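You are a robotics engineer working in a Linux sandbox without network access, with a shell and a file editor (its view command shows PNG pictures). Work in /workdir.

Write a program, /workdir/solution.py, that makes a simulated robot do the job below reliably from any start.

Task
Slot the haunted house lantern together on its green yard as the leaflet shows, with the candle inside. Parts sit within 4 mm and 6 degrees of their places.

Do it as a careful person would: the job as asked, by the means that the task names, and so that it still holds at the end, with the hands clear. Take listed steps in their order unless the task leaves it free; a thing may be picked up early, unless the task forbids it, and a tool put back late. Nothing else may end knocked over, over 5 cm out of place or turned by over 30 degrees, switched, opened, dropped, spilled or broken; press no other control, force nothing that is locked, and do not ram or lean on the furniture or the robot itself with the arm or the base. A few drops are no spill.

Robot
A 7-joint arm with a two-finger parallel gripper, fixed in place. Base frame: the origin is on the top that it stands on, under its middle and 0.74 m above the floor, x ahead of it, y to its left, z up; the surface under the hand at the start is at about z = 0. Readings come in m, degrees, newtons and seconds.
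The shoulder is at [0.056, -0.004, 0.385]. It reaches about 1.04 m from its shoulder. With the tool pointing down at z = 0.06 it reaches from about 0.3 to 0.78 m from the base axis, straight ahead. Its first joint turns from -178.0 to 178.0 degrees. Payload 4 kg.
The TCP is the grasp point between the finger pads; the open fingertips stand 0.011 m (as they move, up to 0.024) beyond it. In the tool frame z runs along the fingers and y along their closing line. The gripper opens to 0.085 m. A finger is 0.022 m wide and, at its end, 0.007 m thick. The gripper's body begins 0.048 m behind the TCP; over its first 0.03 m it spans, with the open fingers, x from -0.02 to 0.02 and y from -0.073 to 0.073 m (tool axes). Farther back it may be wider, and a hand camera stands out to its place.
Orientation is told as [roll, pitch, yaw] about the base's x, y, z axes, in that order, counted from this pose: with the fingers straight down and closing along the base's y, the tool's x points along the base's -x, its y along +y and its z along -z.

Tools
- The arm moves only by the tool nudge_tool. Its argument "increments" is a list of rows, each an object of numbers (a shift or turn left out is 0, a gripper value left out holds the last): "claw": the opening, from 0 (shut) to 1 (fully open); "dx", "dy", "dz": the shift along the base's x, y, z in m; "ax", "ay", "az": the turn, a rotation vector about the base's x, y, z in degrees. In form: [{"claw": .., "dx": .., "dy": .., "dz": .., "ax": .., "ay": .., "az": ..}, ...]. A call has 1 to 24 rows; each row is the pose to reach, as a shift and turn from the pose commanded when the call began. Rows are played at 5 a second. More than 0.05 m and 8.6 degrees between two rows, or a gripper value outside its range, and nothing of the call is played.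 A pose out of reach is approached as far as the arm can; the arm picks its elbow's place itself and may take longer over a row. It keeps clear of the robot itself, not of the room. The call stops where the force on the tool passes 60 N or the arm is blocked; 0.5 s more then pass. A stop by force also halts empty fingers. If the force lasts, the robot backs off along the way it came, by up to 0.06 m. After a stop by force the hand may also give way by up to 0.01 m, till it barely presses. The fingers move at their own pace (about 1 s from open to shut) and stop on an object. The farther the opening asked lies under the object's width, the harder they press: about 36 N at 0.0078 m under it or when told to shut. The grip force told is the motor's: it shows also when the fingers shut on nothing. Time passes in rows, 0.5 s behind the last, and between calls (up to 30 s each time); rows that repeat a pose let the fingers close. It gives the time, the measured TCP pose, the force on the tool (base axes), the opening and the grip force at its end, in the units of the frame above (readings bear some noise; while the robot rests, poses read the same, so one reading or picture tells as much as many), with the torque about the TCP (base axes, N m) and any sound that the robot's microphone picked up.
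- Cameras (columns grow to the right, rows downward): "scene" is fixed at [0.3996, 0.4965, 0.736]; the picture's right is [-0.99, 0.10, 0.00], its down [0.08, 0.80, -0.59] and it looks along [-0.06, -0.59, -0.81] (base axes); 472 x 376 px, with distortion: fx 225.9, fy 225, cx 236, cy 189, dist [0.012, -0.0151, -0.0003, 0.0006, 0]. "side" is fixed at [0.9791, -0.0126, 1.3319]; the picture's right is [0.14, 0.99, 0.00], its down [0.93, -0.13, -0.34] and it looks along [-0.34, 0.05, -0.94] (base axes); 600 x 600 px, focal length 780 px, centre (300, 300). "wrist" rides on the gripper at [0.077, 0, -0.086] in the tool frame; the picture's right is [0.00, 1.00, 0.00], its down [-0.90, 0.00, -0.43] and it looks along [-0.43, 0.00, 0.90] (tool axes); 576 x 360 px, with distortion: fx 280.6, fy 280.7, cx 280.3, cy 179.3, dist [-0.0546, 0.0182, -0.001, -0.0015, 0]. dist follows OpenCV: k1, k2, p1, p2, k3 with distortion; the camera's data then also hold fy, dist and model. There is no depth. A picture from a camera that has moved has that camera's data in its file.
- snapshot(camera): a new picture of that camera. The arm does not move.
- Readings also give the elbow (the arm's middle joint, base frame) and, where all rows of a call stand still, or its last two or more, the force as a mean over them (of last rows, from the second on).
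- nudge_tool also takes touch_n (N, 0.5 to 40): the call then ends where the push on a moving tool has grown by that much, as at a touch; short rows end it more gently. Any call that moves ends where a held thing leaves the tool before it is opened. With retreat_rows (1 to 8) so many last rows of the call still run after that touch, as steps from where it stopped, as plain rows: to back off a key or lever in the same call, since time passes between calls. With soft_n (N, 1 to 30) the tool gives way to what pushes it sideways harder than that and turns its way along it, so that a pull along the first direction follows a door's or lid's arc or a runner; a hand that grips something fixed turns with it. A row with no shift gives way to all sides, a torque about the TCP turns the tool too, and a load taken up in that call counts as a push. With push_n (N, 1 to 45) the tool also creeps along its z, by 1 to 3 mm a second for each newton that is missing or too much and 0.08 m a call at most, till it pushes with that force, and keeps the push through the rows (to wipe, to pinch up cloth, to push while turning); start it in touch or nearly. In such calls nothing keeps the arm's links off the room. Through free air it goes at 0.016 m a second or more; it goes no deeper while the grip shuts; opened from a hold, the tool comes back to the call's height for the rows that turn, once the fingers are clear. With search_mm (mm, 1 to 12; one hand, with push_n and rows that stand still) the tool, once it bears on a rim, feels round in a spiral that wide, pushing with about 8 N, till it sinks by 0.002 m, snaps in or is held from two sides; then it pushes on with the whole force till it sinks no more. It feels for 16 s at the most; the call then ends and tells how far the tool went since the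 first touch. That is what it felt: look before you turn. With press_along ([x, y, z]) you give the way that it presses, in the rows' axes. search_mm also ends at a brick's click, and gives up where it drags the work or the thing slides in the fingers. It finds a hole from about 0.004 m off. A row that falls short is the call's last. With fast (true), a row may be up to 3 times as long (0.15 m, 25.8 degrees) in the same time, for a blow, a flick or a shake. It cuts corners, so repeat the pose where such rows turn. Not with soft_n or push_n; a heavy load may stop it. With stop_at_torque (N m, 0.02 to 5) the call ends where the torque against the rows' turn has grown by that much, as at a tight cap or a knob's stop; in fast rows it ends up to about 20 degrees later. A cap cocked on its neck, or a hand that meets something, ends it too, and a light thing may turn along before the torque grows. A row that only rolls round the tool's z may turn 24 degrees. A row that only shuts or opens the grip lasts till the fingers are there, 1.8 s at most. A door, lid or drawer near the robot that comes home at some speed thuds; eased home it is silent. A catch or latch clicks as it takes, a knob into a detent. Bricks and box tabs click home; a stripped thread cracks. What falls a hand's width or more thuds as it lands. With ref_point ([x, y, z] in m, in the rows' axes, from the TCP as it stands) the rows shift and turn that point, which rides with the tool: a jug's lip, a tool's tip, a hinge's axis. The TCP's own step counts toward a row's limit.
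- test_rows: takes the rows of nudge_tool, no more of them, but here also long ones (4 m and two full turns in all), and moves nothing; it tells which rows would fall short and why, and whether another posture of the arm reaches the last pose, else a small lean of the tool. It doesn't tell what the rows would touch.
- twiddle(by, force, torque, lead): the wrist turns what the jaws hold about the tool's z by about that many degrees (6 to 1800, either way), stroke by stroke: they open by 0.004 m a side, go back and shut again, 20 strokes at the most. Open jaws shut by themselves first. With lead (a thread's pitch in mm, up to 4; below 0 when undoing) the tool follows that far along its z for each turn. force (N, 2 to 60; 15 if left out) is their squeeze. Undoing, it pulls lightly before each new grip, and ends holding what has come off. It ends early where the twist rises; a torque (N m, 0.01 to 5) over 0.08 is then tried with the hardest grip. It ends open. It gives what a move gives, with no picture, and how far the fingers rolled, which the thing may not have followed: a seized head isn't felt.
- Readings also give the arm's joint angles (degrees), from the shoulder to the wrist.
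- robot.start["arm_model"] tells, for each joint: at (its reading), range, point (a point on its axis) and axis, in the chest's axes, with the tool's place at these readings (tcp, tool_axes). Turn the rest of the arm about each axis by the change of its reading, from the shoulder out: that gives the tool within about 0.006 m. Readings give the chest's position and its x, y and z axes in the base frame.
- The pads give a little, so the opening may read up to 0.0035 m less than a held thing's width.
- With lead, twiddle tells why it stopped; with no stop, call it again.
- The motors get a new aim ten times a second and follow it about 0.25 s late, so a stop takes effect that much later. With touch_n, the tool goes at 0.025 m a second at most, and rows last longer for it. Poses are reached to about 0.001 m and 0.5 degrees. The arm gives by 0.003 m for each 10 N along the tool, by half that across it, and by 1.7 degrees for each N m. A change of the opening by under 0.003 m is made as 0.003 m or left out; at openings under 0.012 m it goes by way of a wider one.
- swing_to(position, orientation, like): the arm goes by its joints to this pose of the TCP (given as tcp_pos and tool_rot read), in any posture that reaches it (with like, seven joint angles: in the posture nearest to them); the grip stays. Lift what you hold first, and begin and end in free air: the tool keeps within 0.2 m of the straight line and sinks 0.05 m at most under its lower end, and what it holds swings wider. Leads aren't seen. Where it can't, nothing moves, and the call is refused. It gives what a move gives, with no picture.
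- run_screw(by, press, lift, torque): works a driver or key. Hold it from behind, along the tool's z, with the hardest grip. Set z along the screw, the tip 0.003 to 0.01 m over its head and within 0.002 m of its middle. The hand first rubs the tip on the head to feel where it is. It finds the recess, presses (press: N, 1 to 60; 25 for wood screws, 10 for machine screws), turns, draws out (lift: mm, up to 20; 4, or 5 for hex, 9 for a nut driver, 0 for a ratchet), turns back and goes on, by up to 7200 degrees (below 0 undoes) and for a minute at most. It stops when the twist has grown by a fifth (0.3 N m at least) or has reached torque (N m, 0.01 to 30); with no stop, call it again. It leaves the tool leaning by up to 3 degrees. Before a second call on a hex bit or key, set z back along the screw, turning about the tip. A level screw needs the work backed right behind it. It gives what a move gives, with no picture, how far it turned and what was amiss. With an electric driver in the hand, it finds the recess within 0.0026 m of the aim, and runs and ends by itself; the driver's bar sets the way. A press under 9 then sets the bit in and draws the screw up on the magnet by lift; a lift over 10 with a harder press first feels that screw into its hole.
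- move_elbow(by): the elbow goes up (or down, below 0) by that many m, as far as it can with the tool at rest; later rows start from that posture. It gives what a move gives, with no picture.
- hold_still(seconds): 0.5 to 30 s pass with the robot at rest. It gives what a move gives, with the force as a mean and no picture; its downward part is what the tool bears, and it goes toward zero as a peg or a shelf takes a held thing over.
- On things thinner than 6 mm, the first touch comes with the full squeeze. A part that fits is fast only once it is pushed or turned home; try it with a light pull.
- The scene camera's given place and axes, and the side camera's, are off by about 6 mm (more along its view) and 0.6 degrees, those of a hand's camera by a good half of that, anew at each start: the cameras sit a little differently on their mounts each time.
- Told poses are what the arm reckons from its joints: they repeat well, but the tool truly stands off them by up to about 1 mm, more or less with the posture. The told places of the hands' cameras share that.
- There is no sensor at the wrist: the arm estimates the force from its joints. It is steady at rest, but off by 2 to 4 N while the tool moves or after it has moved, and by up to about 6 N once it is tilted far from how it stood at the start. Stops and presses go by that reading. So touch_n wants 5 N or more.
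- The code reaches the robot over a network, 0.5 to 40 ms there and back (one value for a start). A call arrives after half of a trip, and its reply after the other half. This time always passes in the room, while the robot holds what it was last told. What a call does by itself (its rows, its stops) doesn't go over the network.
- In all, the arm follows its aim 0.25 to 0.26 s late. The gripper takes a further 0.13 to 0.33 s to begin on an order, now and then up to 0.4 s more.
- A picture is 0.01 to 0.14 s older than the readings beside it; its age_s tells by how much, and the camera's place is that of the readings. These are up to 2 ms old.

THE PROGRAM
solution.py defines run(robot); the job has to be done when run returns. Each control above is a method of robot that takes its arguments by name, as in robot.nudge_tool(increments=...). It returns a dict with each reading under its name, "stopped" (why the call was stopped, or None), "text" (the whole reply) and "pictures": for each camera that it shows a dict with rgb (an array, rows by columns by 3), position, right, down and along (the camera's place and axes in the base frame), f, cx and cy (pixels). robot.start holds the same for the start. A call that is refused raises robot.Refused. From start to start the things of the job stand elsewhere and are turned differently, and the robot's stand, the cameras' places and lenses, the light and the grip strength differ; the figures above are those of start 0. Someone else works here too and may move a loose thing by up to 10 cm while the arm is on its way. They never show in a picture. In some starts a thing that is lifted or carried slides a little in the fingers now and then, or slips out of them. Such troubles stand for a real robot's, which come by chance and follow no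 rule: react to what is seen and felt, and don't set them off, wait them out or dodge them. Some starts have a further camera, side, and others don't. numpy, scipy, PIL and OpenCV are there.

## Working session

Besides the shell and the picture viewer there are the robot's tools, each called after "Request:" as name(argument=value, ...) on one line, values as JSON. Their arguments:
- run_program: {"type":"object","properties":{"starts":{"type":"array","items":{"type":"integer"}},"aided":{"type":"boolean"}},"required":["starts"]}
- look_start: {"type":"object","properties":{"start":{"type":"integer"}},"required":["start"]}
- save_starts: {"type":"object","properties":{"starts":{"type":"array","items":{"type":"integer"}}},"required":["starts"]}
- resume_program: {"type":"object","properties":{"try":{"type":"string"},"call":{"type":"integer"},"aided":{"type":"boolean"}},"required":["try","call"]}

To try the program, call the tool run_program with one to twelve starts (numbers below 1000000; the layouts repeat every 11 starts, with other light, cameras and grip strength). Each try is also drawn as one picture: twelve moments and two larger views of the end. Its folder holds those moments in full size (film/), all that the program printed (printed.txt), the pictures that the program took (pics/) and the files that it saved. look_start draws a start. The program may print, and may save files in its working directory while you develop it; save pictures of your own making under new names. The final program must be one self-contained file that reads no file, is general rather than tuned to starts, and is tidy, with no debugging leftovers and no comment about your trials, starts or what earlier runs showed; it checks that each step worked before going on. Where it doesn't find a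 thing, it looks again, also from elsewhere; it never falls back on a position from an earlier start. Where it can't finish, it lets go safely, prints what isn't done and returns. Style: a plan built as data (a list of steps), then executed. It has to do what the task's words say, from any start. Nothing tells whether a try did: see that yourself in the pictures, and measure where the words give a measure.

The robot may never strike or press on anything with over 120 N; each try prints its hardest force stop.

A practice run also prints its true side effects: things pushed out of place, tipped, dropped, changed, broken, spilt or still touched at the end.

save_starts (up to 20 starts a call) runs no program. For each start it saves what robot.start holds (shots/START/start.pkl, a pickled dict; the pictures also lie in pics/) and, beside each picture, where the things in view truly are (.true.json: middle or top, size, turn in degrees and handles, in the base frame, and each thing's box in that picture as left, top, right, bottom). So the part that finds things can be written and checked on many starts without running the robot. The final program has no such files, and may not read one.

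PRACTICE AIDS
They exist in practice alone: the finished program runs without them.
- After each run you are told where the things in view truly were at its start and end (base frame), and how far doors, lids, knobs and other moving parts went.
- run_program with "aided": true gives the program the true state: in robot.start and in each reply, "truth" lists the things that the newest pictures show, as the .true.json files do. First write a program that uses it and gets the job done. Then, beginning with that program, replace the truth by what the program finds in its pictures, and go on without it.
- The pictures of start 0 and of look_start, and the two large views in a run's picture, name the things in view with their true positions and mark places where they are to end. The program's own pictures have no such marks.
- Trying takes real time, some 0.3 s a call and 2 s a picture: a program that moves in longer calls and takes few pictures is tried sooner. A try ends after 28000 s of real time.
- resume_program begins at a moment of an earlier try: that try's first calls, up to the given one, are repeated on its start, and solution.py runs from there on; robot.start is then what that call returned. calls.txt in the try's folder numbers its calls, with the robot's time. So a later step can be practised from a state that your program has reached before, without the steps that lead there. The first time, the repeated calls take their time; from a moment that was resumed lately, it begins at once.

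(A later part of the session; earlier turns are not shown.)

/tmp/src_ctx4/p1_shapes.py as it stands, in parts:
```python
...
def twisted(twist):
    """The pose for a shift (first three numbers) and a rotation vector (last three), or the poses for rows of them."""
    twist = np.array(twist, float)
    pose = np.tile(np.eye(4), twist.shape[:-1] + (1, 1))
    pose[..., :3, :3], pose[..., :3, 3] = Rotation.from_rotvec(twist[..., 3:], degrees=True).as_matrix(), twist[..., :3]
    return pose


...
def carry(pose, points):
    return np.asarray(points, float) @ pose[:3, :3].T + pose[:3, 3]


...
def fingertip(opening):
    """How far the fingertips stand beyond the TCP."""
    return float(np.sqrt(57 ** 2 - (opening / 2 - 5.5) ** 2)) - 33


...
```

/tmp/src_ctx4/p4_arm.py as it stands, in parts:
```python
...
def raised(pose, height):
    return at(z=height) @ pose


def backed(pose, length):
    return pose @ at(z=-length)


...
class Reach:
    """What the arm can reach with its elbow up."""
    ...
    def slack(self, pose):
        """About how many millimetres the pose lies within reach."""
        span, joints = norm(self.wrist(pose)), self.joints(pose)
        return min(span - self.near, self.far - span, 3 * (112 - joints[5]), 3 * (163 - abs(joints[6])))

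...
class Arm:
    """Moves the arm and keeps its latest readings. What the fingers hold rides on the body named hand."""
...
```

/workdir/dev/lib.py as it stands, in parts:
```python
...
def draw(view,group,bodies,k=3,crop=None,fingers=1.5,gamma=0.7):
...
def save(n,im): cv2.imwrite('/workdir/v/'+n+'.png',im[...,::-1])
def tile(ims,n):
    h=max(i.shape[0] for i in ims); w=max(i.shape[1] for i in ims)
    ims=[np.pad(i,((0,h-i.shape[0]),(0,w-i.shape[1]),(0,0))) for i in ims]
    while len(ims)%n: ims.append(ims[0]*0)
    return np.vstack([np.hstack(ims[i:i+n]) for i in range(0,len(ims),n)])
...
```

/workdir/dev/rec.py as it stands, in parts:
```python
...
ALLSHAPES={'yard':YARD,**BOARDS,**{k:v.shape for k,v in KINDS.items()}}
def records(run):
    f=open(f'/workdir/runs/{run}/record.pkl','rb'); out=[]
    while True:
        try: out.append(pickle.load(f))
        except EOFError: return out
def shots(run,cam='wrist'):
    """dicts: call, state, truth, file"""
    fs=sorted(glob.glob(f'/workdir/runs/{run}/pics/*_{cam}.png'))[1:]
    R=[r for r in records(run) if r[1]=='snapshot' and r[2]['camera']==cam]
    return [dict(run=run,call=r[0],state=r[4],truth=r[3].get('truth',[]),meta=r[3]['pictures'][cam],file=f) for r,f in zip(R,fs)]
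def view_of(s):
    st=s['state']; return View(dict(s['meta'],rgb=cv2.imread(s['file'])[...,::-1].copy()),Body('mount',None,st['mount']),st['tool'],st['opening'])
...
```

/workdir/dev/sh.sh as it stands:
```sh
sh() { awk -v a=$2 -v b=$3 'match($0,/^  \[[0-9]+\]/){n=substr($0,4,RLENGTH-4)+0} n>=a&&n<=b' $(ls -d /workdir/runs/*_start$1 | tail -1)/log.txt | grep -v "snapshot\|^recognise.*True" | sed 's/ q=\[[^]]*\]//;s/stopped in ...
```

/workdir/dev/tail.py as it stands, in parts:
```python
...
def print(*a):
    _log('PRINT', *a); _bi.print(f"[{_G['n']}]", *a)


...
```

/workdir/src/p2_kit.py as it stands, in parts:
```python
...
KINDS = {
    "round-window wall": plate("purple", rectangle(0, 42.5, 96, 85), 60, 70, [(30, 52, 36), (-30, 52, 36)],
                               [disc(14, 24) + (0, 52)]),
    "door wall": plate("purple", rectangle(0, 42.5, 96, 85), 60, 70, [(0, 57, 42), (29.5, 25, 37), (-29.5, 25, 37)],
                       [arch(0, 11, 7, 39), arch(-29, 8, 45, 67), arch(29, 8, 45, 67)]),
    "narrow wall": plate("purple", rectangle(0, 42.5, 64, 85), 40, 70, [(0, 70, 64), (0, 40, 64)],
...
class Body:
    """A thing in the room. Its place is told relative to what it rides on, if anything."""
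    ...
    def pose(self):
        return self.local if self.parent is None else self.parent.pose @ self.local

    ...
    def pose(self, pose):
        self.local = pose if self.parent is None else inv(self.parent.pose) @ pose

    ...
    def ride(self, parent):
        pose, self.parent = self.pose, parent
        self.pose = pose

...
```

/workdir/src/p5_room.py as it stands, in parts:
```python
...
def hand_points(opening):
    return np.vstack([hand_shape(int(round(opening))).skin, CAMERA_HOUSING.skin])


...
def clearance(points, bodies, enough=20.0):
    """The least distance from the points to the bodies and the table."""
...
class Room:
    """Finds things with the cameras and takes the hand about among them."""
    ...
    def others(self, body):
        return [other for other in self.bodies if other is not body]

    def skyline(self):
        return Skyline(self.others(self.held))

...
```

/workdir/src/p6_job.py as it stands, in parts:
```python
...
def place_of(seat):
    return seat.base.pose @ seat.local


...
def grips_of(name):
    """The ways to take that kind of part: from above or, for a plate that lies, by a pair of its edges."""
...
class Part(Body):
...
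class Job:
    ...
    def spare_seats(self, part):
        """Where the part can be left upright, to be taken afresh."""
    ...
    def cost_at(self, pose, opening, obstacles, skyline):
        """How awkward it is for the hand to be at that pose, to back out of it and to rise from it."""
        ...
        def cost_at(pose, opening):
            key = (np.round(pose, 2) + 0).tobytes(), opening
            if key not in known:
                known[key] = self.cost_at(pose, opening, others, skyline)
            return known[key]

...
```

Request:
run_program(starts=[0,1,2,3,4,5,6,7], aided=true)

```text
start 0: the program ran to its end; ended at 707 s after 296 calls; force stops 0; side effects: none; picture: runs/012_start0/film.png
truly, at the start (base frame, m): lantern yard middle [0.488, 0.067, 0.011], turned 46.0 degrees; round-window wall middle [0.272, -0.036, 0.055], turned 44.0 degrees; narrow wall middle [0.19, -0.115, 0.055], turned 44.0 degrees; narrow wall middle [0.709, 0.315, 0.055], turned 45.0 degrees; door wall middle [0.317, -0.082, 0.055], turned 44.0 degrees; rooftop bat middle [0.361, -0.128, 0.035], turned 44.0 degrees; bare tree middle [0.663, 0.361, 0.069], turned 45.0 degrees; gravestone middle [0.755, 0.269, 0.036], turned 45.0 degrees; gravestone middle [0.278, -0.208, 0.036], turned 44.0 degrees; picket fence middle [0.234, -0.162, 0.034], turned 44.0 degrees; picket fence middle [0.405, -0.174, 0.034], turned 44.0 degrees; battery candle middle [0.702, 0.159, 0.05], turned 45.0 degrees; tower roof middle [0.61, 0.258, 0.06], turned 45.0 degrees; lantern parts board middle [0.3, -0.143, 0.01], turned 44.0 degrees
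truly, at the end (base frame, m): lantern yard middle [0.488, 0.067, 0.011], turned 46.0 degrees; round-window wall middle [0.437, 0.116, 0.057], turned 46.0 degrees; narrow wall middle [0.432, 0.058, 0.057], turned -44.0 degrees; narrow wall middle [0.495, 0.123, 0.057], turned 136.0 degrees; door wall middle [0.49, 0.066, 0.057], turned 46.0 degrees; rooftop bat middle [0.463, 0.091, 0.194], turned 46.0 degrees; bare tree middle [0.523, 0.161, 0.071], turned -134.0 degrees; gravestone middle [0.438, -0.007, 0.038], turned 46.0 degrees; gravestone middle [0.387, 0.033, 0.038], turned 47.0 degrees; picket fence middle [0.593, 0.063, 0.036], turned 47.0 degrees; picket fence middle [0.496, -0.038, 0.036], turned 46.0 degrees; battery candle middle [0.463, 0.09, 0.036], turned 46.0 degrees; tower roof middle [0.463, 0.091, 0.139], turned 47.0 degrees; lantern parts board middle [0.3, -0.143, 0.01], turned 44.0 degrees; lantern leaflet middle [0.257, 0.297, 0.133], turned 56.0 degrees; lantern fittings board middle [0.689, 0.251, 0.01], turned 45.0 degrees
[188] Step 9, gravestone: the arm was stopped on its way.
[264] Step 10, fence: the arm was stopped on its way.
[296] The lantern is built.

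start 1: the program ran to its end; ended at 817 s after 339 calls; force stops 0; side effects: none; picture: runs/012_start1/film.png
truly, at the start (base frame, m): lantern yard middle [0.523, 0.014, 0.011], turned 45.0 degrees; round-window wall middle [0.309, -0.076, 0.055], turned 48.0 degrees; narrow wall middle [0.232, -0.162, 0.055], turned 48.0 degrees; narrow wall middle [0.738, 0.268, 0.055], turned 39.0 degrees; door wall middle [0.356, -0.119, 0.055], turned 48.0 degrees; rooftop bat middle [0.404, -0.161, 0.035], turned 48.0 degrees; bare tree middle [0.696, 0.319, 0.069], turned 39.0 degrees; gravestone middle [0.779, 0.218, 0.036], turned 39.0 degrees; gravestone middle [0.327, -0.247, 0.036], turned 48.0 degrees; picket fence middle [0.28, -0.204, 0.034], turned 48.0 degrees; picket fence middle [0.452, -0.204, 0.034], turned 48.0 degrees; battery candle middle [0.716, 0.114, 0.05], turned 39.0 degrees; tower roof middle [0.634, 0.222, 0.06], turned 39.0 degrees; lantern leaflet middle [0.289, 0.238, 0.133], turned 35.0 degrees; lantern fittings board middle [0.711, 0.207, 0.01], turned 39.0 degrees; lantern parts board middle [0.344, -0.181, 0.01], turned 48.0 degrees
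truly, at the end (base frame, m): lantern yard middle [0.523, 0.014, 0.011], turned 45.0 degrees; round-window wall middle [0.473, 0.064, 0.057], turned 45.0 degrees; narrow wall middle [0.467, 0.007, 0.057], turned 135.0 degrees; narrow wall middle [0.531, 0.071, 0.057], turned 135.0 degrees; door wall middle [0.524, 0.013, 0.057], turned 45.0 degrees; rooftop bat middle [0.499, 0.039, 0.194], turned 45.0 degrees; bare tree middle [0.56, 0.108, 0.071], turned -135.0 degrees; gravestone middle [0.472, -0.059, 0.038], turned 45.0 degrees; gravestone middle [0.422, -0.017, 0.038], turned 45.0 degrees; picket fence middle [0.628, 0.008, 0.036], turned 45.0 degrees; picket fence middle [0.529, -0.091, 0.036], turned 45.0 degrees; battery candle middle [0.498, 0.039, 0.036], turned 45.0 degrees; tower roof middle [0.499, 0.039, 0.139], turned 45.0 degrees; lantern parts board middle [0.344, -0.181, 0.01], turned 48.0 degrees; lantern leaflet middle [0.289, 0.238, 0.133], turned 35.0 degrees; lantern fittings board middle [0.711, 0.207, 0.01], turned 39.0 degrees
[96] Step 4, narrow wall: the arm was stopped on its way.
[267] Step 9, gravestone: the arm was stopped on its way.
[339] The lantern is built.

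start 2: the program ran to its end; ended at 485 s after 215 calls; force stops 0; side effects: none; picture: runs/012_start2/film.png
truly, at the start (base frame, m): lantern yard middle [0.41, 0.33, 0.011], turned 90.0 degrees; round-window wall middle [0.334, 0.12, 0.055], turned 89.0 degrees; narrow wall middle [0.331, 0.005, 0.055], turned 89.0 degrees; narrow wall middle [0.383, 0.664, 0.055], turned 83.0 degrees; door wall middle [0.398, 0.118, 0.055], turned 89.0 degrees; rooftop bat middle [0.462, 0.117, 0.035], turned 89.0 degrees; bare tree middle [0.318, 0.672, 0.069], turned 83.0 degrees; gravestone middle [0.448, 0.657, 0.036], turned 83.0 degrees; gravestone middle [0.459, 0.002, 0.036], turned 89.0 degrees; picket fence middle [0.395, 0.003, 0.034], turned 89.0 degrees; picket fence middle [0.526, 0.116, 0.034], turned 89.0 degrees; battery candle middle [0.474, 0.538, 0.05], turned 83.0 degrees; tower roof middle [0.341, 0.558, 0.06], turned 83.0 degrees; lantern leaflet middle [0.083, 0.383, 0.133], turned 104.0 degrees; lantern fittings board middle [0.407, 0.602, 0.01], turned 83.0 degrees
truly, at the end (base frame, m): lantern yard middle [0.41, 0.33, 0.011], turned 90.0 degrees; round-window wall middle [0.339, 0.33, 0.057], turned 90.0 degrees; narrow wall middle [0.375, 0.285, 0.057], turned 180.0 degrees; narrow wall middle [0.375, 0.375, 0.057], turned 180.0 degrees; door wall middle [0.411, 0.33, 0.057], turned 90.0 degrees; rooftop bat middle [0.375, 0.33, 0.194], turned 90.0 degrees; bare tree middle [0.298, 0.711, 0.023], turned 5.0 degrees; gravestone middle [0.448, 0.657, 0.036], turned 83.0 degrees; gravestone middle [0.459, 0.002, 0.036], turned 89.0 degrees; picket fence middle [0.395, 0.003, 0.034], turned 89.0 degrees; picket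 fence middle [0.526, 0.116, 0.034], turned 89.0 degrees; battery candle middle [0.376, 0.33, 0.036], turned 93.0 degrees; tower roof middle [0.375, 0.33, 0.139], turned 90.0 degrees
[169] Step 8, tree: the arm was stopped on its way.
[210] Step 8, tree: no grip was found that the hand has room for.
[211] Step 8, tree: no grip was found that the hand has room for.
[212] Step 8, tree: no grip was found that the hand has room for.
[213] Step 8, tree: no grip was found that the hand has room for.
[214] Step 8, tree: no grip was found that the hand has room for.
[215] Stopped: the tree could not be put in its place. Not in place: tree (step 8), gravestone (step 9), gravestone (step 9), fence (step 10), fence (step 10).

start 3: the program ran to its end; ended at 786 s after 320 calls; force stops 0; side effects: none; picture: runs/012_start3/film.png
truly, at the start (base frame, m): lantern yard middle [0.476, -0.033, 0.011], turned 50.0 degrees; round-window wall middle [0.247, -0.106, 0.055], turned 44.0 degrees; narrow wall middle [0.165, -0.186, 0.055], turned 44.0 degrees; narrow wall middle [0.705, 0.237, 0.055], turned 48.0 degrees; door wall middle [0.292, -0.152, 0.055], turned 44.0 degrees; rooftop bat middle [0.337, -0.197, 0.035], turned 44.0 degrees; bare tree middle [0.656, 0.281, 0.069], turned 48.0 degrees; gravestone middle [0.754, 0.194, 0.036], turned 48.0 degrees; gravestone middle [0.254, -0.278, 0.036], turned 44.0 degrees; picket fence middle [0.21, -0.232, 0.034], turned 44.0 degrees; picket fence middle [0.381, -0.243, 0.034], turned 44.0 degrees; battery candle middle [0.707, 0.082, 0.05], turned 48.0 degrees; tower roof middle [0.609, 0.175, 0.06], turned 48.0 degrees; lantern leaflet middle [0.276, 0.244, 0.133], turned 36.0 degrees; lantern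 fittings board middle [0.688, 0.173, 0.01], turned 48.0 degrees
truly, at the end (base frame, m): lantern yard middle [0.476, -0.033, 0.011], turned 50.0 degrees; round-window wall middle [0.422, 0.013, 0.057], turned 49.0 degrees; narrow wall middle [0.42, -0.044, 0.057], turned 140.0 degrees; narrow wall middle [0.478, 0.024, 0.057], turned 139.0 degrees; door wall middle [0.477, -0.034, 0.057], turned 49.0 degrees; rooftop bat middle [0.449, -0.011, 0.194], turned 50.0 degrees; bare tree middle [0.505, 0.063, 0.071], turned 50.0 degrees; gravestone middle [0.43, -0.109, 0.038], turned 50.0 degrees; gravestone middle [0.377, -0.072, 0.038], turned 50.0 degrees; picket fence middle [0.21, -0.232, 0.034], turned 44.0 degrees; picket fence middle [0.381, -0.243, 0.034], turned 44.0 degrees; battery candle middle [0.45, -0.01, 0.036], turned 69.0 degrees; tower roof middle [0.449, -0.011, 0.139], turned 50.0 degrees; lantern parts board middle [0.276, -0.213, 0.01], turned 44.0 degrees
[41] Step 2, candle: the arm was stopped on its way.
[186] Step 8, tree: the arm was stopped on its way.
[202] Step 8, tree: the arm was stopped on its way.
[227] Step 8, tree: the arm was stopped on its way.
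[304] Step 10, fence: the arm was stopped on its way.
[307] Step 10, fence: the arm was stopped on its way.
[310] Step 10, fence: the arm was stopped on its way.
[313] Step 10, fence: the arm was stopped on its way.
[316] Step 10, fence: the arm was stopped on its way.
[319] Step 10, fence: the arm was stopped on its way.
[320] Stopped: the fence could not be put in its place. Not in place: fence (step 10), fence (step 10).

start 4: the program ran to its end; ended at 534 s after 221 calls; force stops 0; side effects: none; picture: runs/012_start4/film.png
truly, at the start (base frame, m): lantern yard middle [0.362, 0.313, 0.011], turned 86.0 degrees; round-window wall middle [0.296, 0.1, 0.055], turned 91.0 degrees; narrow wall middle [0.299, -0.015, 0.055], turned 91.0 degrees; narrow wall middle [0.383, 0.666, 0.055], turned 91.0 degrees; door wall middle [0.36, 0.101, 0.055], turned 91.0 degrees; rooftop bat middle [0.424, 0.102, 0.035], turned 91.0 degrees; bare tree middle [0.317, 0.665, 0.069], turned 91.0 degrees; gravestone middle [0.448, 0.666, 0.036], turned 91.0 degrees; gravestone middle [0.427, -0.013, 0.036], turned 91.0 degrees; picket fence middle [0.363, -0.014, 0.034], turned 91.0 degrees; picket fence middle [0.488, 0.104, 0.034], turned 91.0 degrees; battery candle middle [0.49, 0.552, 0.05], turned 91.0 degrees; tower roof middle [0.355, 0.555, 0.06], turned 91.0 degrees; lantern parts board middle [0.394, 0.047, 0.01], turned 91.0 degrees
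truly, at the end (base frame, m): lantern yard middle [0.362, 0.313, 0.011], turned 86.0 degrees; round-window wall middle [0.291, 0.318, 0.057], turned 86.0 degrees; narrow wall middle [0.324, 0.27, 0.057], turned 176.0 degrees; narrow wall middle [0.33, 0.361, 0.057], turned 176.0 degrees; door wall middle [0.363, 0.313, 0.057], turned 87.0 degrees; rooftop bat middle [0.327, 0.315, 0.194], turned 87.0 degrees; bare tree middle [0.328, 0.408, 0.071], turned -93.0 degrees; gravestone middle [0.448, 0.666, 0.036], turned 91.0 degrees; gravestone middle [0.331, 0.074, 0.023], turned -19.0 degrees; picket fence middle [0.362, -0.014, 0.034], turned 91.0 degrees; picket fence middle [0.488, 0.104, 0.034], turned 91.0 degrees; battery candle middle [0.327, 0.316, 0.036], turned 87.0 degrees; tower roof middle [0.327, 0.315, 0.139], turned 87.0 degrees
[94] Step 4, narrow wall: the arm was stopped on its way.
[206] Step 9, gravestone: the arm was stopped on its way.
[216] Step 9, gravestone: no grip was found that the hand has room for.
[217] Step 9, gravestone: no grip was found that the hand has room for.
[218] Step 9, gravestone: no grip was found that the hand has room for.
[219] Step 9, gravestone: no grip was found that the hand has room for.
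[220] Step 9, gravestone: no grip was found that the hand has room for.
[221] Stopped: the gravestone could not be put in its place. Not in place: gravestone (step 9), gravestone (step 9), fence (step 10), fence (step 10).

start 5: the program ran to its end; ended at 681 s after 285 calls; force stops 0; side effects: none; picture: runs/012_start5/film.png
truly, at the start (base frame, m): lantern yard middle [0.523, 0.014, 0.011], turned 45.0 degrees; round-window wall middle [0.315, -0.085, 0.055], turned 43.0 degrees; narrow wall middle [0.231, -0.163, 0.055], turned 43.0 degrees; narrow wall middle [0.733, 0.268, 0.055], turned 50.0 degrees; door wall middle [0.359, -0.132, 0.055], turned 43.0 degrees; rooftop bat middle [0.402, -0.179, 0.035], turned 43.0 degrees; bare tree middle [0.683, 0.311, 0.069], turned 50.0 degrees; gravestone middle [0.783, 0.227, 0.036], turned 50.0 degrees; gravestone middle [0.318, -0.257, 0.036], turned 43.0 degrees; picket fence middle [0.275, -0.21, 0.034], turned 43.0 degrees; picket fence middle [0.446, -0.226, 0.034], turned 43.0 degrees; battery candle middle [0.741, 0.113, 0.05], turned 50.0 degrees; tower roof middle [0.64, 0.203, 0.06], turned 50.0 degrees; lantern leaflet middle [0.277, 0.22, 0.133], turned 39.0 degrees; lantern fittings board middle [0.719, 0.203, 0.01], turned 50.0 degrees
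truly, at the end (base frame, m): lantern yard middle [0.523, 0.014, 0.011], turned 45.0 degrees; round-window wall middle [0.473, 0.064, 0.057], turned 45.0 degrees; narrow wall middle [0.467, 0.007, 0.057], turned 135.0 degrees; narrow wall middle [0.531, 0.07, 0.057], turned 135.0 degrees; door wall middle [0.524, 0.013, 0.057], turned 45.0 degrees; rooftop bat middle [0.499, 0.039, 0.194], turned 45.0 degrees; bare tree middle [0.56, 0.107, 0.071], turned -135.0 degrees; gravestone middle [0.472, -0.059, 0.038], turned 45.0 degrees; gravestone middle [0.422, -0.017, 0.038], turned 45.0 degrees; picket fence middle [0.313, -0.224, 0.023], turned 45.0 degrees; picket fence middle [0.529, -0.091, 0.036], turned 45.0 degrees; battery candle middle [0.499, 0.038, 0.036], turned 40.0 degrees; tower roof middle [0.499, 0.039, 0.139], turned 46.0 degrees
[233] Step 10, fence: the arm was stopped on its way.
[269] Step 10, fence: the arm was stopped on its way.
[280] Step 10, fence: no grip was found that the hand has room for.
[281] Step 10, fence: no grip was found that the hand has room for.
[282] Step 10, fence: no grip was found that the hand has room for.
[283] Step 10, fence: no grip was found that the hand has room for.
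[284] Step 10, fence: no grip was found that the hand has room for.
[285] Stopped: the fence could not be put in its place. Not in place: fence (step 10).

start 6: the program ran to its end; ended at 700 s after 297 calls; force stops 0; side effects: none; picture: runs/012_start6/film.png
truly, at the start (base frame, m): lantern yard middle [0.526, 0.034, 0.011], turned 51.0 degrees; round-window wall middle [0.302, -0.056, 0.055], turned 46.0 degrees; narrow wall middle [0.222, -0.139, 0.055], turned 46.0 degrees; narrow wall middle [0.745, 0.279, 0.055], turned 45.0 degrees; door wall middle [0.348, -0.1, 0.055], turned 46.0 degrees; rooftop bat middle [0.394, -0.144, 0.035], turned 46.0 degrees; bare tree middle [0.698, 0.326, 0.069], turned 45.0 degrees; gravestone middle [0.79, 0.233, 0.036], turned 45.0 degrees; gravestone middle [0.315, -0.227, 0.036], turned 46.0 degrees; picket fence middle [0.268, -0.183, 0.034], turned 46.0 degrees; picket fence middle [0.44, -0.188, 0.034], turned 46.0 degrees; battery candle middle [0.737, 0.124, 0.05], turned 45.0 degrees; tower roof middle [0.646, 0.223, 0.06], turned 45.0 degrees; lantern leaflet middle [0.278, 0.234, 0.133], turned 43.0 degrees; lantern fittings board middle [0.724, 0.216, 0.01], turned 45.0 degrees; lantern parts board middle [0.334, -0.162, 0.01], turned 46.0 degrees
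truly, at the end (base frame, m): lantern yard middle [0.526, 0.034, 0.011], turned 51.0 degrees; round-window wall middle [0.471, 0.078, 0.057], turned -129.0 degrees; narrow wall middle [0.471, 0.02, 0.057], turned -39.0 degrees; narrow wall middle [0.527, 0.09, 0.057], turned 141.0 degrees; door wall middle [0.527, 0.033, 0.057], turned 51.0 degrees; rooftop bat middle [0.499, 0.055, 0.194], turned 51.0 degrees; bare tree middle [0.552, 0.13, 0.071], turned -129.0 degrees; gravestone middle [0.483, -0.045, 0.038], turned 51.0 degrees; gravestone middle [0.429, -0.009, 0.038], turned 51.0 degrees; picket fence middle [0.631, 0.04, 0.036], turned 52.0 degrees; picket fence middle [0.544, -0.07, 0.036], turned 52.0 degrees; battery candle middle [0.5, 0.055, 0.036], turned 51.0 degrees; tower roof middle [0.499, 0.055, 0.139], turned 52.0 degrees; lantern parts board middle [0.334, -0.162, 0.01], turned 46.0 degrees; lantern leaflet middle [0.278, 0.234, 0.133], turned 43.0 degrees; lantern fittings board middle [0.724, 0.216, 0.01], turned 45.0 degrees
[57] Step 3, round-window wall: the arm was stopped on its way.
[149] Step 6, roof: the arm was stopped on its way.
[297] The lantern is built.

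start 7: the program ran to its end; ended at 263 s after 111 calls; force stops 0; side effects: none; picture: runs/012_start7/film.png
truly, at the start (base frame, m): lantern yard middle [0.494, 0.014, 0.011], turned 49.0 degrees; round-window wall middle [0.297, -0.091, 0.055], turned 46.0 degrees; narrow wall middle [0.217, -0.174, 0.055], turned 46.0 degrees; narrow wall middle [0.742, 0.276, 0.055], turned 48.0 degrees; door wall middle [0.343, -0.136, 0.055], turned 46.0 degrees; rooftop bat middle [0.389, -0.18, 0.035], turned 46.0 degrees; bare tree middle [0.693, 0.321, 0.069], turned 48.0 degrees; gravestone middle [0.791, 0.233, 0.036], turned 48.0 degrees; gravestone middle [0.309, -0.263, 0.036], turned 46.0 degrees; picket fence middle [0.263, -0.219, 0.034], turned 46.0 degrees; picket fence middle [0.435, -0.225, 0.034], turned 46.0 degrees; battery candle middle [0.743, 0.121, 0.05], turned 48.0 degrees; tower roof middle [0.646, 0.215, 0.06], turned 48.0 degrees; lantern leaflet middle [0.284, 0.226, 0.133], turned 33.0 degrees; lantern fittings board middle [0.725, 0.212, 0.01], turned 48.0 degrees
truly, at the end (base frame, m): lantern yard middle [0.494, 0.014, 0.011], turned 49.0 degrees; round-window wall middle [0.44, 0.061, 0.057], turned 49.0 degrees; narrow wall middle [0.438, 0.004, 0.057], turned 139.0 degrees; narrow wall middle [0.742, 0.276, 0.055], turned 48.0 degrees; door wall middle [0.343, -0.136, 0.055], turned 46.0 degrees; rooftop bat middle [0.389, -0.18, 0.035], turned 46.0 degrees; bare tree middle [0.693, 0.321, 0.069], turned 48.0 degrees; gravestone middle [0.791, 0.233, 0.036], turned 48.0 degrees; gravestone middle [0.309, -0.263, 0.036], turned 46.0 degrees; picket fence middle [0.263, -0.219, 0.034], turned 46.0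 degrees; picket fence middle [0.435, -0.225, 0.034], turned 46.0 degrees; battery candle middle [0.468, 0.037, 0.036], turned 49.0 degrees; tower roof middle [0.646, 0.215, 0.06], turned 48.0 degrees
[95] Step 4, narrow wall: the arm was stopped on its way.
[106] Step 4, narrow wall: no grip was found that the hand has room for.
[107] Step 4, narrow wall: no grip was found that the hand has room for.
[108] Step 4, narrow wall: no grip was found that the hand has room for.
[109] Step 4, narrow wall: no grip was found that the hand has room for.
[110] Step 4, narrow wall: no grip was found that the hand has room for.
[111] Stopped: the narrow wall could not be put in its place. Not in place: narrow wall (step 4), door wall (step 5), roof (step 6), bat (step 7), tree (step 8), gravestone (step 9), gravestone (step 9), fence (step 10), fence (step 10).
```

```bash
cd /workdir; for s in 0 1 2 3 4 5 6 7; do echo "--- $s"; awk '/^DROP/{on=1} on&&/^(DROP|make_out|==|sits|PRINT|settled)/{print} /^sits/&&on&&fin{on=0} /^==/{fin=($0~/final=True/)}' runs/012_start$s/log.txt | grep -v "no grip\|stopped on" | sed 's/cpu=\([0-9]*\).*/\1s/;s/  */ /g' | cut -c1-175 | uniq | head -20; done
```

```text
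--- 0
DROP gravestone 2 11
make_out gravestone True [ 301.9 -156.3 34.6 0.3 0.9 -135.3] [0.55 0.68 0.72] TRUE-est [0.3 0.4 0.9] yaw -0.7 tilt 0/1 41s
== gravestone grip [ -1. 0. 35. 0. -10. 0.] w=6.0 seat yard [-94. 50. 0. -0.] final=True 0s
sits gravestone True
DROP fence 7 22
make_out fence True [ 362.8 -77.3 34.2 0.2 0.4 -134.1] [0.74 0.72 0.77] TRUE-est [0.3 0.6 0.8] yaw 0.1 tilt 0/0 46s
== fence grip [ 0. -0. 33. 0. -0. 180.] w=6.0 seat yard [ 70. -78. 0. -0.] final=True 0s
sits fence True
--- 1
DROP narrow wall 5 20
make_out narrow wall True [774.3 168. 22.4 79.9 -48.8 -49.2] [0.85 0.76 0.92] TRUE-est [1. 0.5 0.6] yaw 48.9 tilt 90/90 44s
== narrow wall grip [ -0. -18. 75. 35. 35. -85.] w=64 seat yard [ 70. -78. 0. 180.] final=False 3s
make_out narrow wall True [774. 167.7 22.7 79.8 -48.5 -49.3] [0.94 0.9 0.94] TRUE-est [0.7 0.1 0.2] yaw 32.6 tilt 90/90 50s
== narrow wall grip [ -0. -18. 45. 35. 35. -85.] w=64 seat yard [ 70. -78. 0. 180.] final=False 4s
sits narrow wall True
== narrow wall grip [-0. 0. 75. 0. -0. 0.] w=6.0 seat yard [45. 35. 0. 90.] final=True 0s
sits narrow wall True
DROP gravestone 3 21
make_out gravestone True [702.6 148.7 35. 0.1 0.1 38.7] [0.71 0.72 0.77] TRUE-est [-0.2 -0.8 0.5] yaw -0.7 tilt 0/0 34s
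== gravestone grip [-0. 0. 35. 0. -0. 0.] w=6.0 seat yard [-88. -15. 0. -0.] final=True 0s
sits gravestone True
--- 2
DROP tree 5 32
== tree held [ -2. 0. 89. -47. 0. 174.] w=6.0 seat fittings board [59.7 96. 0. -0. ] final=False 0s
== tree held [ 6. -0. 110. -34. 0. 177.] w=6.0 seat fittings board [75. 75. 15. -0.3] final=False 0s
settled tree [-18.8 -0.4 27.8 -0. 4.1 -0. ]
make_out tree True [ 302.4 661.1 23.2 5.8 -124.7 -124.6] [0.81 0.85 0.87] TRUE-est [-0.2 -0.2 0.8] yaw -71.8 tilt 90/90 51s
sits tree False
PRINT Stopped: the tree could not be put in its place. Not in place: tree (step 8), gravestone (step 9), gravestone (step 9), fence (step 10), fence (step 10).
--- 3
DROP candle 8 12
make_out candle True [ 478.2 -6.9 37.8 -0.1 0.2 -133.2] [0.86 0.91 0.93] TRUE-est [ 0.2 -0.1 0.2] yaw 22.2 tilt 0/0 51s
== candle grip [ 0. -0. 26. 0. -0. 135.] w=36 seat yard [ 0. 35. 0. -0.] final=True 0s
sits candle True
DROP tree 7 34
make_out tree True [636.1 224. 23.1 64.1 76.2 75.6] [0.86 0.83 0.87] TRUE-est [ 0. -0.2 0.3] yaw 79.9 tilt 90/90 50s
== tree grip [ 0. 17. 73. -69. 69. 69.] w=58 seat fittings board [59.7 96. 0. -0. ] final=False 0s
== tree held [ 0. 18. 73. -69. 69. 69.] w=58 seat fittings board [59.7 96. 0. -0. ] final=False 0s
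== tree held [ 0. 18. 73. -69. 69. 69.] w=58 seat fittings board [60. 75. 15. 10.6] final=False 2s
make_out tree True [660.3 259.9 23.1 50.8 -91.9 -91.5] [0.86 0.8 0.87] TRUE-est [-0.1 -0.2 0.4] yaw -88.2 tilt 90/90 40s
== tree grip [ -0. -24. 29. 58. 58. -76.] w=16 seat yard [ 92. 40. 0. 180.] final=True 1s
== tree held [ -0. -25. 28. 58. 58. -76.] w=16 seat fittings board [ 59.7 30. 0. 180. ] final=False 0s
sits tree True
== tree grip [ 1. -0. 90. 16. -0. 179.] w=6.0 seat yard [92. 40. 0. -0.] final=True 0s
sits tree True
--- 4
DROP narrow wall 2 18
make_out narrow wall True [378.3 651.3 34.8 0. 0. -84.7] [0.55 0.75 0.88] TRUE-est [ 1.1 -1.4 0.2] yaw -0.3 tilt 0/0 46s
== narrow wall grip [ -1. 0. 75. -16. 0. 179.] w=6.0 seat yard [45. 35. 0. 90.] final=True 0s
sits narrow wall True
DROP gravestone 2 11
make_out gravestone True [336.8 88.1 21.4 89.3 -14.5 -14.5] [0.79 0.89 0.89] TRUE-est [-1. 1.7 -0.3] yaw 0.3 tilt 90/90 41s
PRINT Stopped: the gravestone could not be put in its place. Not in place: gravestone (step 9), gravestone (step 9), fence (step 10), fence (step 10).
--- 5
DROP fence 3 8
make_out fence True [ 492.4 -156.4 10.1 15.3 71.5 141. ] [0.83 0.85 0.72] TRUE-est [ 0. -0.3 -0.2] yaw -0.3 tilt 54/54 44s
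== fence grip [ -0. -14. 30. 24. 24. -88.] w=78 seat yard [-70. -78. 0. -0.] final=True 1s
sits fence True
DROP fence 1 21
make_out fence True [ 303.3 -214.7 23. 85.3 35.6 35.2] [0.87 0.9 0.86] TRUE-est [ 0.2 0.1 -0.5] yaw -9.3 tilt 90/91 47s
PRINT Stopped: the fence could not be put in its place. Not in place: fence (step 10).
--- 6
DROP round-window wall 4 10
make_out round-window wall True [367.6 7.5 24.4 78. 52.9 52.9] [0.71 0.88 0.95] TRUE-est [ 0.4 0.5 -0.3] yaw 36.2 tilt 90/90 47s
== round-window wall grip [-30. 22. 60. -35. 35. 85.] w=36 seat yard [ 0. 71. 0. 180.] final=True 0s
sits round-window wall True
DROP roof 2 12
make_out roof True [ 642.7 223. 27.8 0. -0.3 -132.6] [0.79 0.62 0.59] TRUE-est [-0.2 0.3 0.2] yaw 0.6 tilt 0/0 52s
== roof grip [ 0. -0. 64. 0. -0. 180.] w=28 seat yard [ 0. 35. 85. -0.] final=True 0s
sits roof True
--- 7
DROP narrow wall 0 20
make_out narrow wall True [ 742.4 275.4 105.2 73. -164.5 0.1] [0.44 0.48 0.58] TRUE-est [-0.2 0.8 15.2] yaw 0.2 tilt 0/180 43s
PRINT Stopped: the narrow wall could not be put in its place. Not in place: narrow wall (step 4), door wall (step 5), roof (step 6), bat (step 7), tree (step 8), gravestone (s
```

```bash
cd /workdir; cat > dev/d3.py <<'E'
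exec(open('/workdir/dev/rec.py').read())
def job_at(run,s=None):
    """a Job with the bodies as at the last picture, and the part of the last make_out"""
    S=shots(run); s=s or S[-1]; st=s['state']; start=records(run)[0][3]
    job=Job.__new__(Job); job.arm=Arm.__new__(Arm); job.arm.reach=Reach(start); job.arm.hand=Body('hand',None,st['tool']); job.arm.aim=st['tool']; job.arm.opening=st['opening']
    room=job.room=Room.__new__(Room); room.arm=job.arm; room.held=None; room.mount=Body('mount',None,st['mount']); room.doubt=0
    B=[]
    for n,p,par,loose in st['bodies']:
        b=Part(n,None,0,0) if n in KINDS else Body(n,ALLSHAPES[n]); b.local=p; b.loose=loose; B.append(b)
    for b,(n,p,par,loose) in zip(B,st['bodies']):
        if isinstance(par,int): b.ride(B[par])
    room.bodies=B; job.yard=B[0]; job.grounds=[b for b in B if b.name not in KINDS]; job.parts=[b for b in B if b.name in KINDS]
    job.placed={i:b for i,b in enumerate(job.parts) if b.name=='roof'}
    l=[l for l in open(f'/workdir/runs/{run}/log.txt') if l.startswith('make_out')][-1]
    m=re.match(r'make_out (.*) (True|False) \[(.*?)\]',l); part=[b for b in job.parts if b.name==m[1] and b.parent is None][0]; part.pose=twisted(np.array(m[3].split(),float))
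    return job,part,S
if __name__=='__main__':
    ims=[]
    for n in sys.argv[1:]:
        job,part,S=job_at(n); others=job.room.others(part); sky=job.room.skyline()
        ims.append(draw(view_of(S[-1]),[part],job.room.bodies,k=2,crop=(130,20,430,240)))
        print(n,part.name)
        for g in grips_of(part.name):
            if g.by_edges:
                p=part.pose@g.pose
                if p[2,2]<0:
                    pts=hand_points(g.opening); tips=pts[:,2]>fingertip(g.opening)-12
                    c=job.cost_at(p,g.opening,others,sky)
                    goal=min(job.cost_at(place_of(st)@g.pose,min(g.opening,g.width+14),others,sky) for _,st in job.spare_seats(part))
                    print('  ',g.width,'lean',round(np.degrees(np.arccos(-g.pose[2,2]))),'cam',round(p[2,0],1),'slack',round(min(job.arm.reach.slack(q) for q in (p,backed(p,60),raised(p,125)))),'free',round(clearance(carry(p,pts[~tips]),others),1),round(clearance(carry(p,pts[tips]),others),1),'cost',round(c,1),'goal',round(goal,1))
    save('d3',tile(ims,3))
E
export OMP_NUM_THREADS=1 OPENBLAS_NUM_THREADS=1; python3 dev/d3.py 012_start2 012_start4 012_start5 | awk '/^012/||$3!=30||1' | grep -v "lean 90.*goal inf.*xx" | cut -c1-90; source dev/sh.sh;  awk '/\[30[0-7]\]|\[29[6-9]\]/' runs/012_start3/log.txt | grep -v snapshot | cut -c1-330
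```

```text
012_start2 tree
   58 lean 30 cam -0.9 slack -374 free -4.8 13.4 cost inf goal 0.2
   58 lean 30 cam 0.9 slack -374 free 20.0 13.4 cost inf goal 0.0
   58 lean 45 cam -0.7 slack -304 free 20.0 12.0 cost inf goal 1.3
   58 lean 45 cam 0.7 slack -304 free 20.0 12.0 cost inf goal 0.0
   58 lean 60 cam -0.5 slack -227 free 20.0 11.9 cost inf goal 6.8
   58 lean 60 cam 0.5 slack -227 free 20.0 11.9 cost inf goal 0.1
   58 lean 75 cam -0.3 slack -142 free 20.0 9.5 cost inf goal inf
   58 lean 75 cam 0.3 slack -142 free 20.0 9.5 cost inf goal inf
   58 lean 90 cam -0.0 slack -55 free 16.5 4.0 cost inf goal inf
   58 lean 90 cam 0.0 slack -55 free 16.5 4.0 cost inf goal inf
   16 lean 30 cam -0.9 slack -332 free -2.2 1.4 cost inf goal 0.6
   16 lean 30 cam 0.9 slack -332 free 7.8 1.4 cost inf goal 0.0
   16 lean 45 cam -0.7 slack -261 free 10.5 1.5 cost inf goal 4.1
   16 lean 45 cam 0.7 slack -261 free 10.5 1.5 cost inf goal 0.0
   16 lean 60 cam -0.5 slack -183 free 12.6 1.6 cost inf goal inf
   16 lean 60 cam 0.5 slack -183 free 12.6 1.6 cost inf goal inf
   16 lean 75 cam -0.3 slack -98 free 13.9 1.6 cost inf goal 13.4
   16 lean 75 cam 0.3 slack -98 free 13.9 1.6 cost inf goal inf
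   16 lean 90 cam -0.0 slack -12 free 14.3 1.6 cost inf goal inf
   16 lean 90 cam 0.0 slack -12 free 14.3 1.6 cost inf goal inf
012_start4 gravestone
   34 lean 30 cam -0.9 slack 14 free -9.2 0.0 cost inf goal 0.3
   34 lean 30 cam 0.9 slack 14 free -2.2 0.0 cost inf goal 0.0
   34 lean 45 cam -0.7 slack -17 free -1.5 0.3 cost inf goal 2.1
   34 lean 45 cam 0.7 slack -17 free -1.6 0.3 cost inf goal 0.0
   34 lean 60 cam -0.5 slack -25 free -0.4 0.5 cost inf goal 8.6
   34 lean 60 cam 0.5 slack -25 free 0.2 0.5 cost inf goal 16.3
   34 lean 75 cam -0.3 slack -25 free 6.4 0.6 cost inf goal 12.5
   34 lean 75 cam 0.3 slack -25 free 6.4 0.6 cost inf goal inf
   34 lean 90 cam -0.0 slack 13 free 13.3 0.6 cost 3.4 goal inf
   34 lean 90 cam 0.0 slack 13 free 13.3 0.6 cost 3.2 goal inf
012_start5 fence
   78 lean 30 cam -0.9 slack -8 free -9.0 2.0 cost inf goal inf
   78 lean 30 cam 0.9 slack -46 free 8.2 2.0 cost inf goal 0.0
   78 lean 45 cam -0.7 slack 69 free 11.4 2.6 cost 0.9 goal inf
   78 lean 45 cam 0.7 slack -46 free 11.4 2.6 cost inf goal 0.0
   78 lean 60 cam -0.5 slack 127 free 13.9 3.0 cost 0.0 goal inf
   78 lean 60 cam 0.5 slack -45 free 13.9 3.0 cost inf goal inf
   78 lean 75 cam -0.3 slack 171 free 15.4 3.2 cost 0.0 goal inf
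   78 lean 75 cam 0.3 slack -44 free 15.4 3.2 cost inf goal inf
   78 lean 90 cam -0.0 slack 87 free 16.0 3.3 cost 0.0 goal inf
   78 lean 90 cam 0.0 slack -42 free 16.0 3.3 cost inf goal inf
  [296] nudge 5 {'touch_n': 7.0} t=745 p=[ 429.5 -110.3   74.8] r=[0.0, -10.2, 49.5] F=[1.2, 0.1, 1.1] w=6.0 q=[ -49   51  -35  121 -120  -20   18]  hardest press of base, trunk or arm so far: 69 N / stops so far: 6
  [297] nudge 20 {'touch_n': 7.0} t=750 p=[ 429.4 -110.6   57. ] r=[0.0, -10.2, 49.5] F=[1.4, -1.2, 1.4] w=6.0 q=[ -46   53  -31  121 -117  -16   15] STOP stopped in row 18: the force on the tool changed by as much as was asked; the commanded pose now lies on the r hardest press of base, trunk or arm so far: 69 N / stops so far:
  [298] nudge 20 {'touch_n': 7.0} t=751 p=[ 429.2 -110.4   57. ] r=[0.1, -10.2, 49.5] F=[1.6, -0.9, 1.2] w=6.0 q=[ -46   53  -31  121 -117  -16   15] STOP stopped in row 4: the force on the tool changed by as much as was asked; the commanded pose now lies on the ro hardest press of base, trunk or arm so far: 69 N / stops so far:
  [299] nudge 1  t=752 p=[ 429.2 -110.4   57. ] r=[0.1, -10.2, 49.5] F=[2.0, -0.9, 0.5] w=20.0 q=[ -46   53  -31  121 -117  -16   15]  hardest press of base, trunk or arm so far: 69 N / stops so far: 6
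  [300] nudge 6  t=754 p=[ 422.2 -118.2  116.3] r=[0.0, -10.2, 49.5] F=[0.9, 0.4, -1.8] w=20.0 q=[ -56   48  -44  121 -127  -27   24]  hardest press of base, trunk or arm so far: 69 N / stops so far: 6
  [301] nudge 13  t=757 p=[ 436.  -130.1  167.8] r=[-0.1, -19.8, 109.3] F=[1.3, 0.3, -0.2] w=20.0 q=[ -67   65  -71   99 -134  -69   93]  hardest press of base, trunk or arm so far: 69 N / stops so far: 6
  [303] nudge 1  t=760 p=[ 435.7 -130.5  167.9] r=[-0.1, -19.7, 109.6] F=[1.7, 0.2, 0.0] w=34.0 q=[ -67   65  -71   99 -134  -69   93]  hardest press of base, trunk or arm so far: 69 N / stops so far: 6
  [304] nudge 20  t=765 p=[ 384.8 -229.8  121.4] r=[0.4, -1.9, -146.8] F=[0.9, -1.0, 0.5] w=34.0 q=[ -72  104 -112  114  -85 -117  175]  out of reach, approached as far as the arm can: row 20 (row 20: joint 6, 7 at its end (1 is at the shoulder); short by 0.008 m and 6.0 degrees) / hardest press of base, trunk or arm so far: 69 
  [305] nudge 5 {'touch_n': 15} t=768 p=[ 385.  -229.6  161.3] r=[0.5, -2.0, -146.7] F=[1.1, -1.3, -1.3] w=34.0 q=[ -74   94 -110  113  -93 -112  174]  hardest press of base, trunk or arm so far: 69 N / stops so far: 6
  [306] nudge 1  t=768 p=[ 385.  -229.4  161. ] r=[0.4, -2.0, -146.7] F=[1.0, -1.3, -1.4] w=34.0 q=[ -74   94 -110  113  -93 -112  174]  hardest press of base, trunk or arm so far: 69 N / stops so far: 6
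  [307] nudge 3  t=769 p=[ 383.7 -231.6  161.5] r=[0.1, -1.5, -145.7] F=[1.5, -1.0, -0.1] w=34.0 q=[ -72   98 -114  113  -92 -117  176]  out of reach, approached as far as the arm can: row 1 (row 1: joint 6, 7 at its end (1 is at the shoulder); short by 0.005 m and 5.0 degrees) / hardest press of base, trunk or arm so far: 69 N 
```

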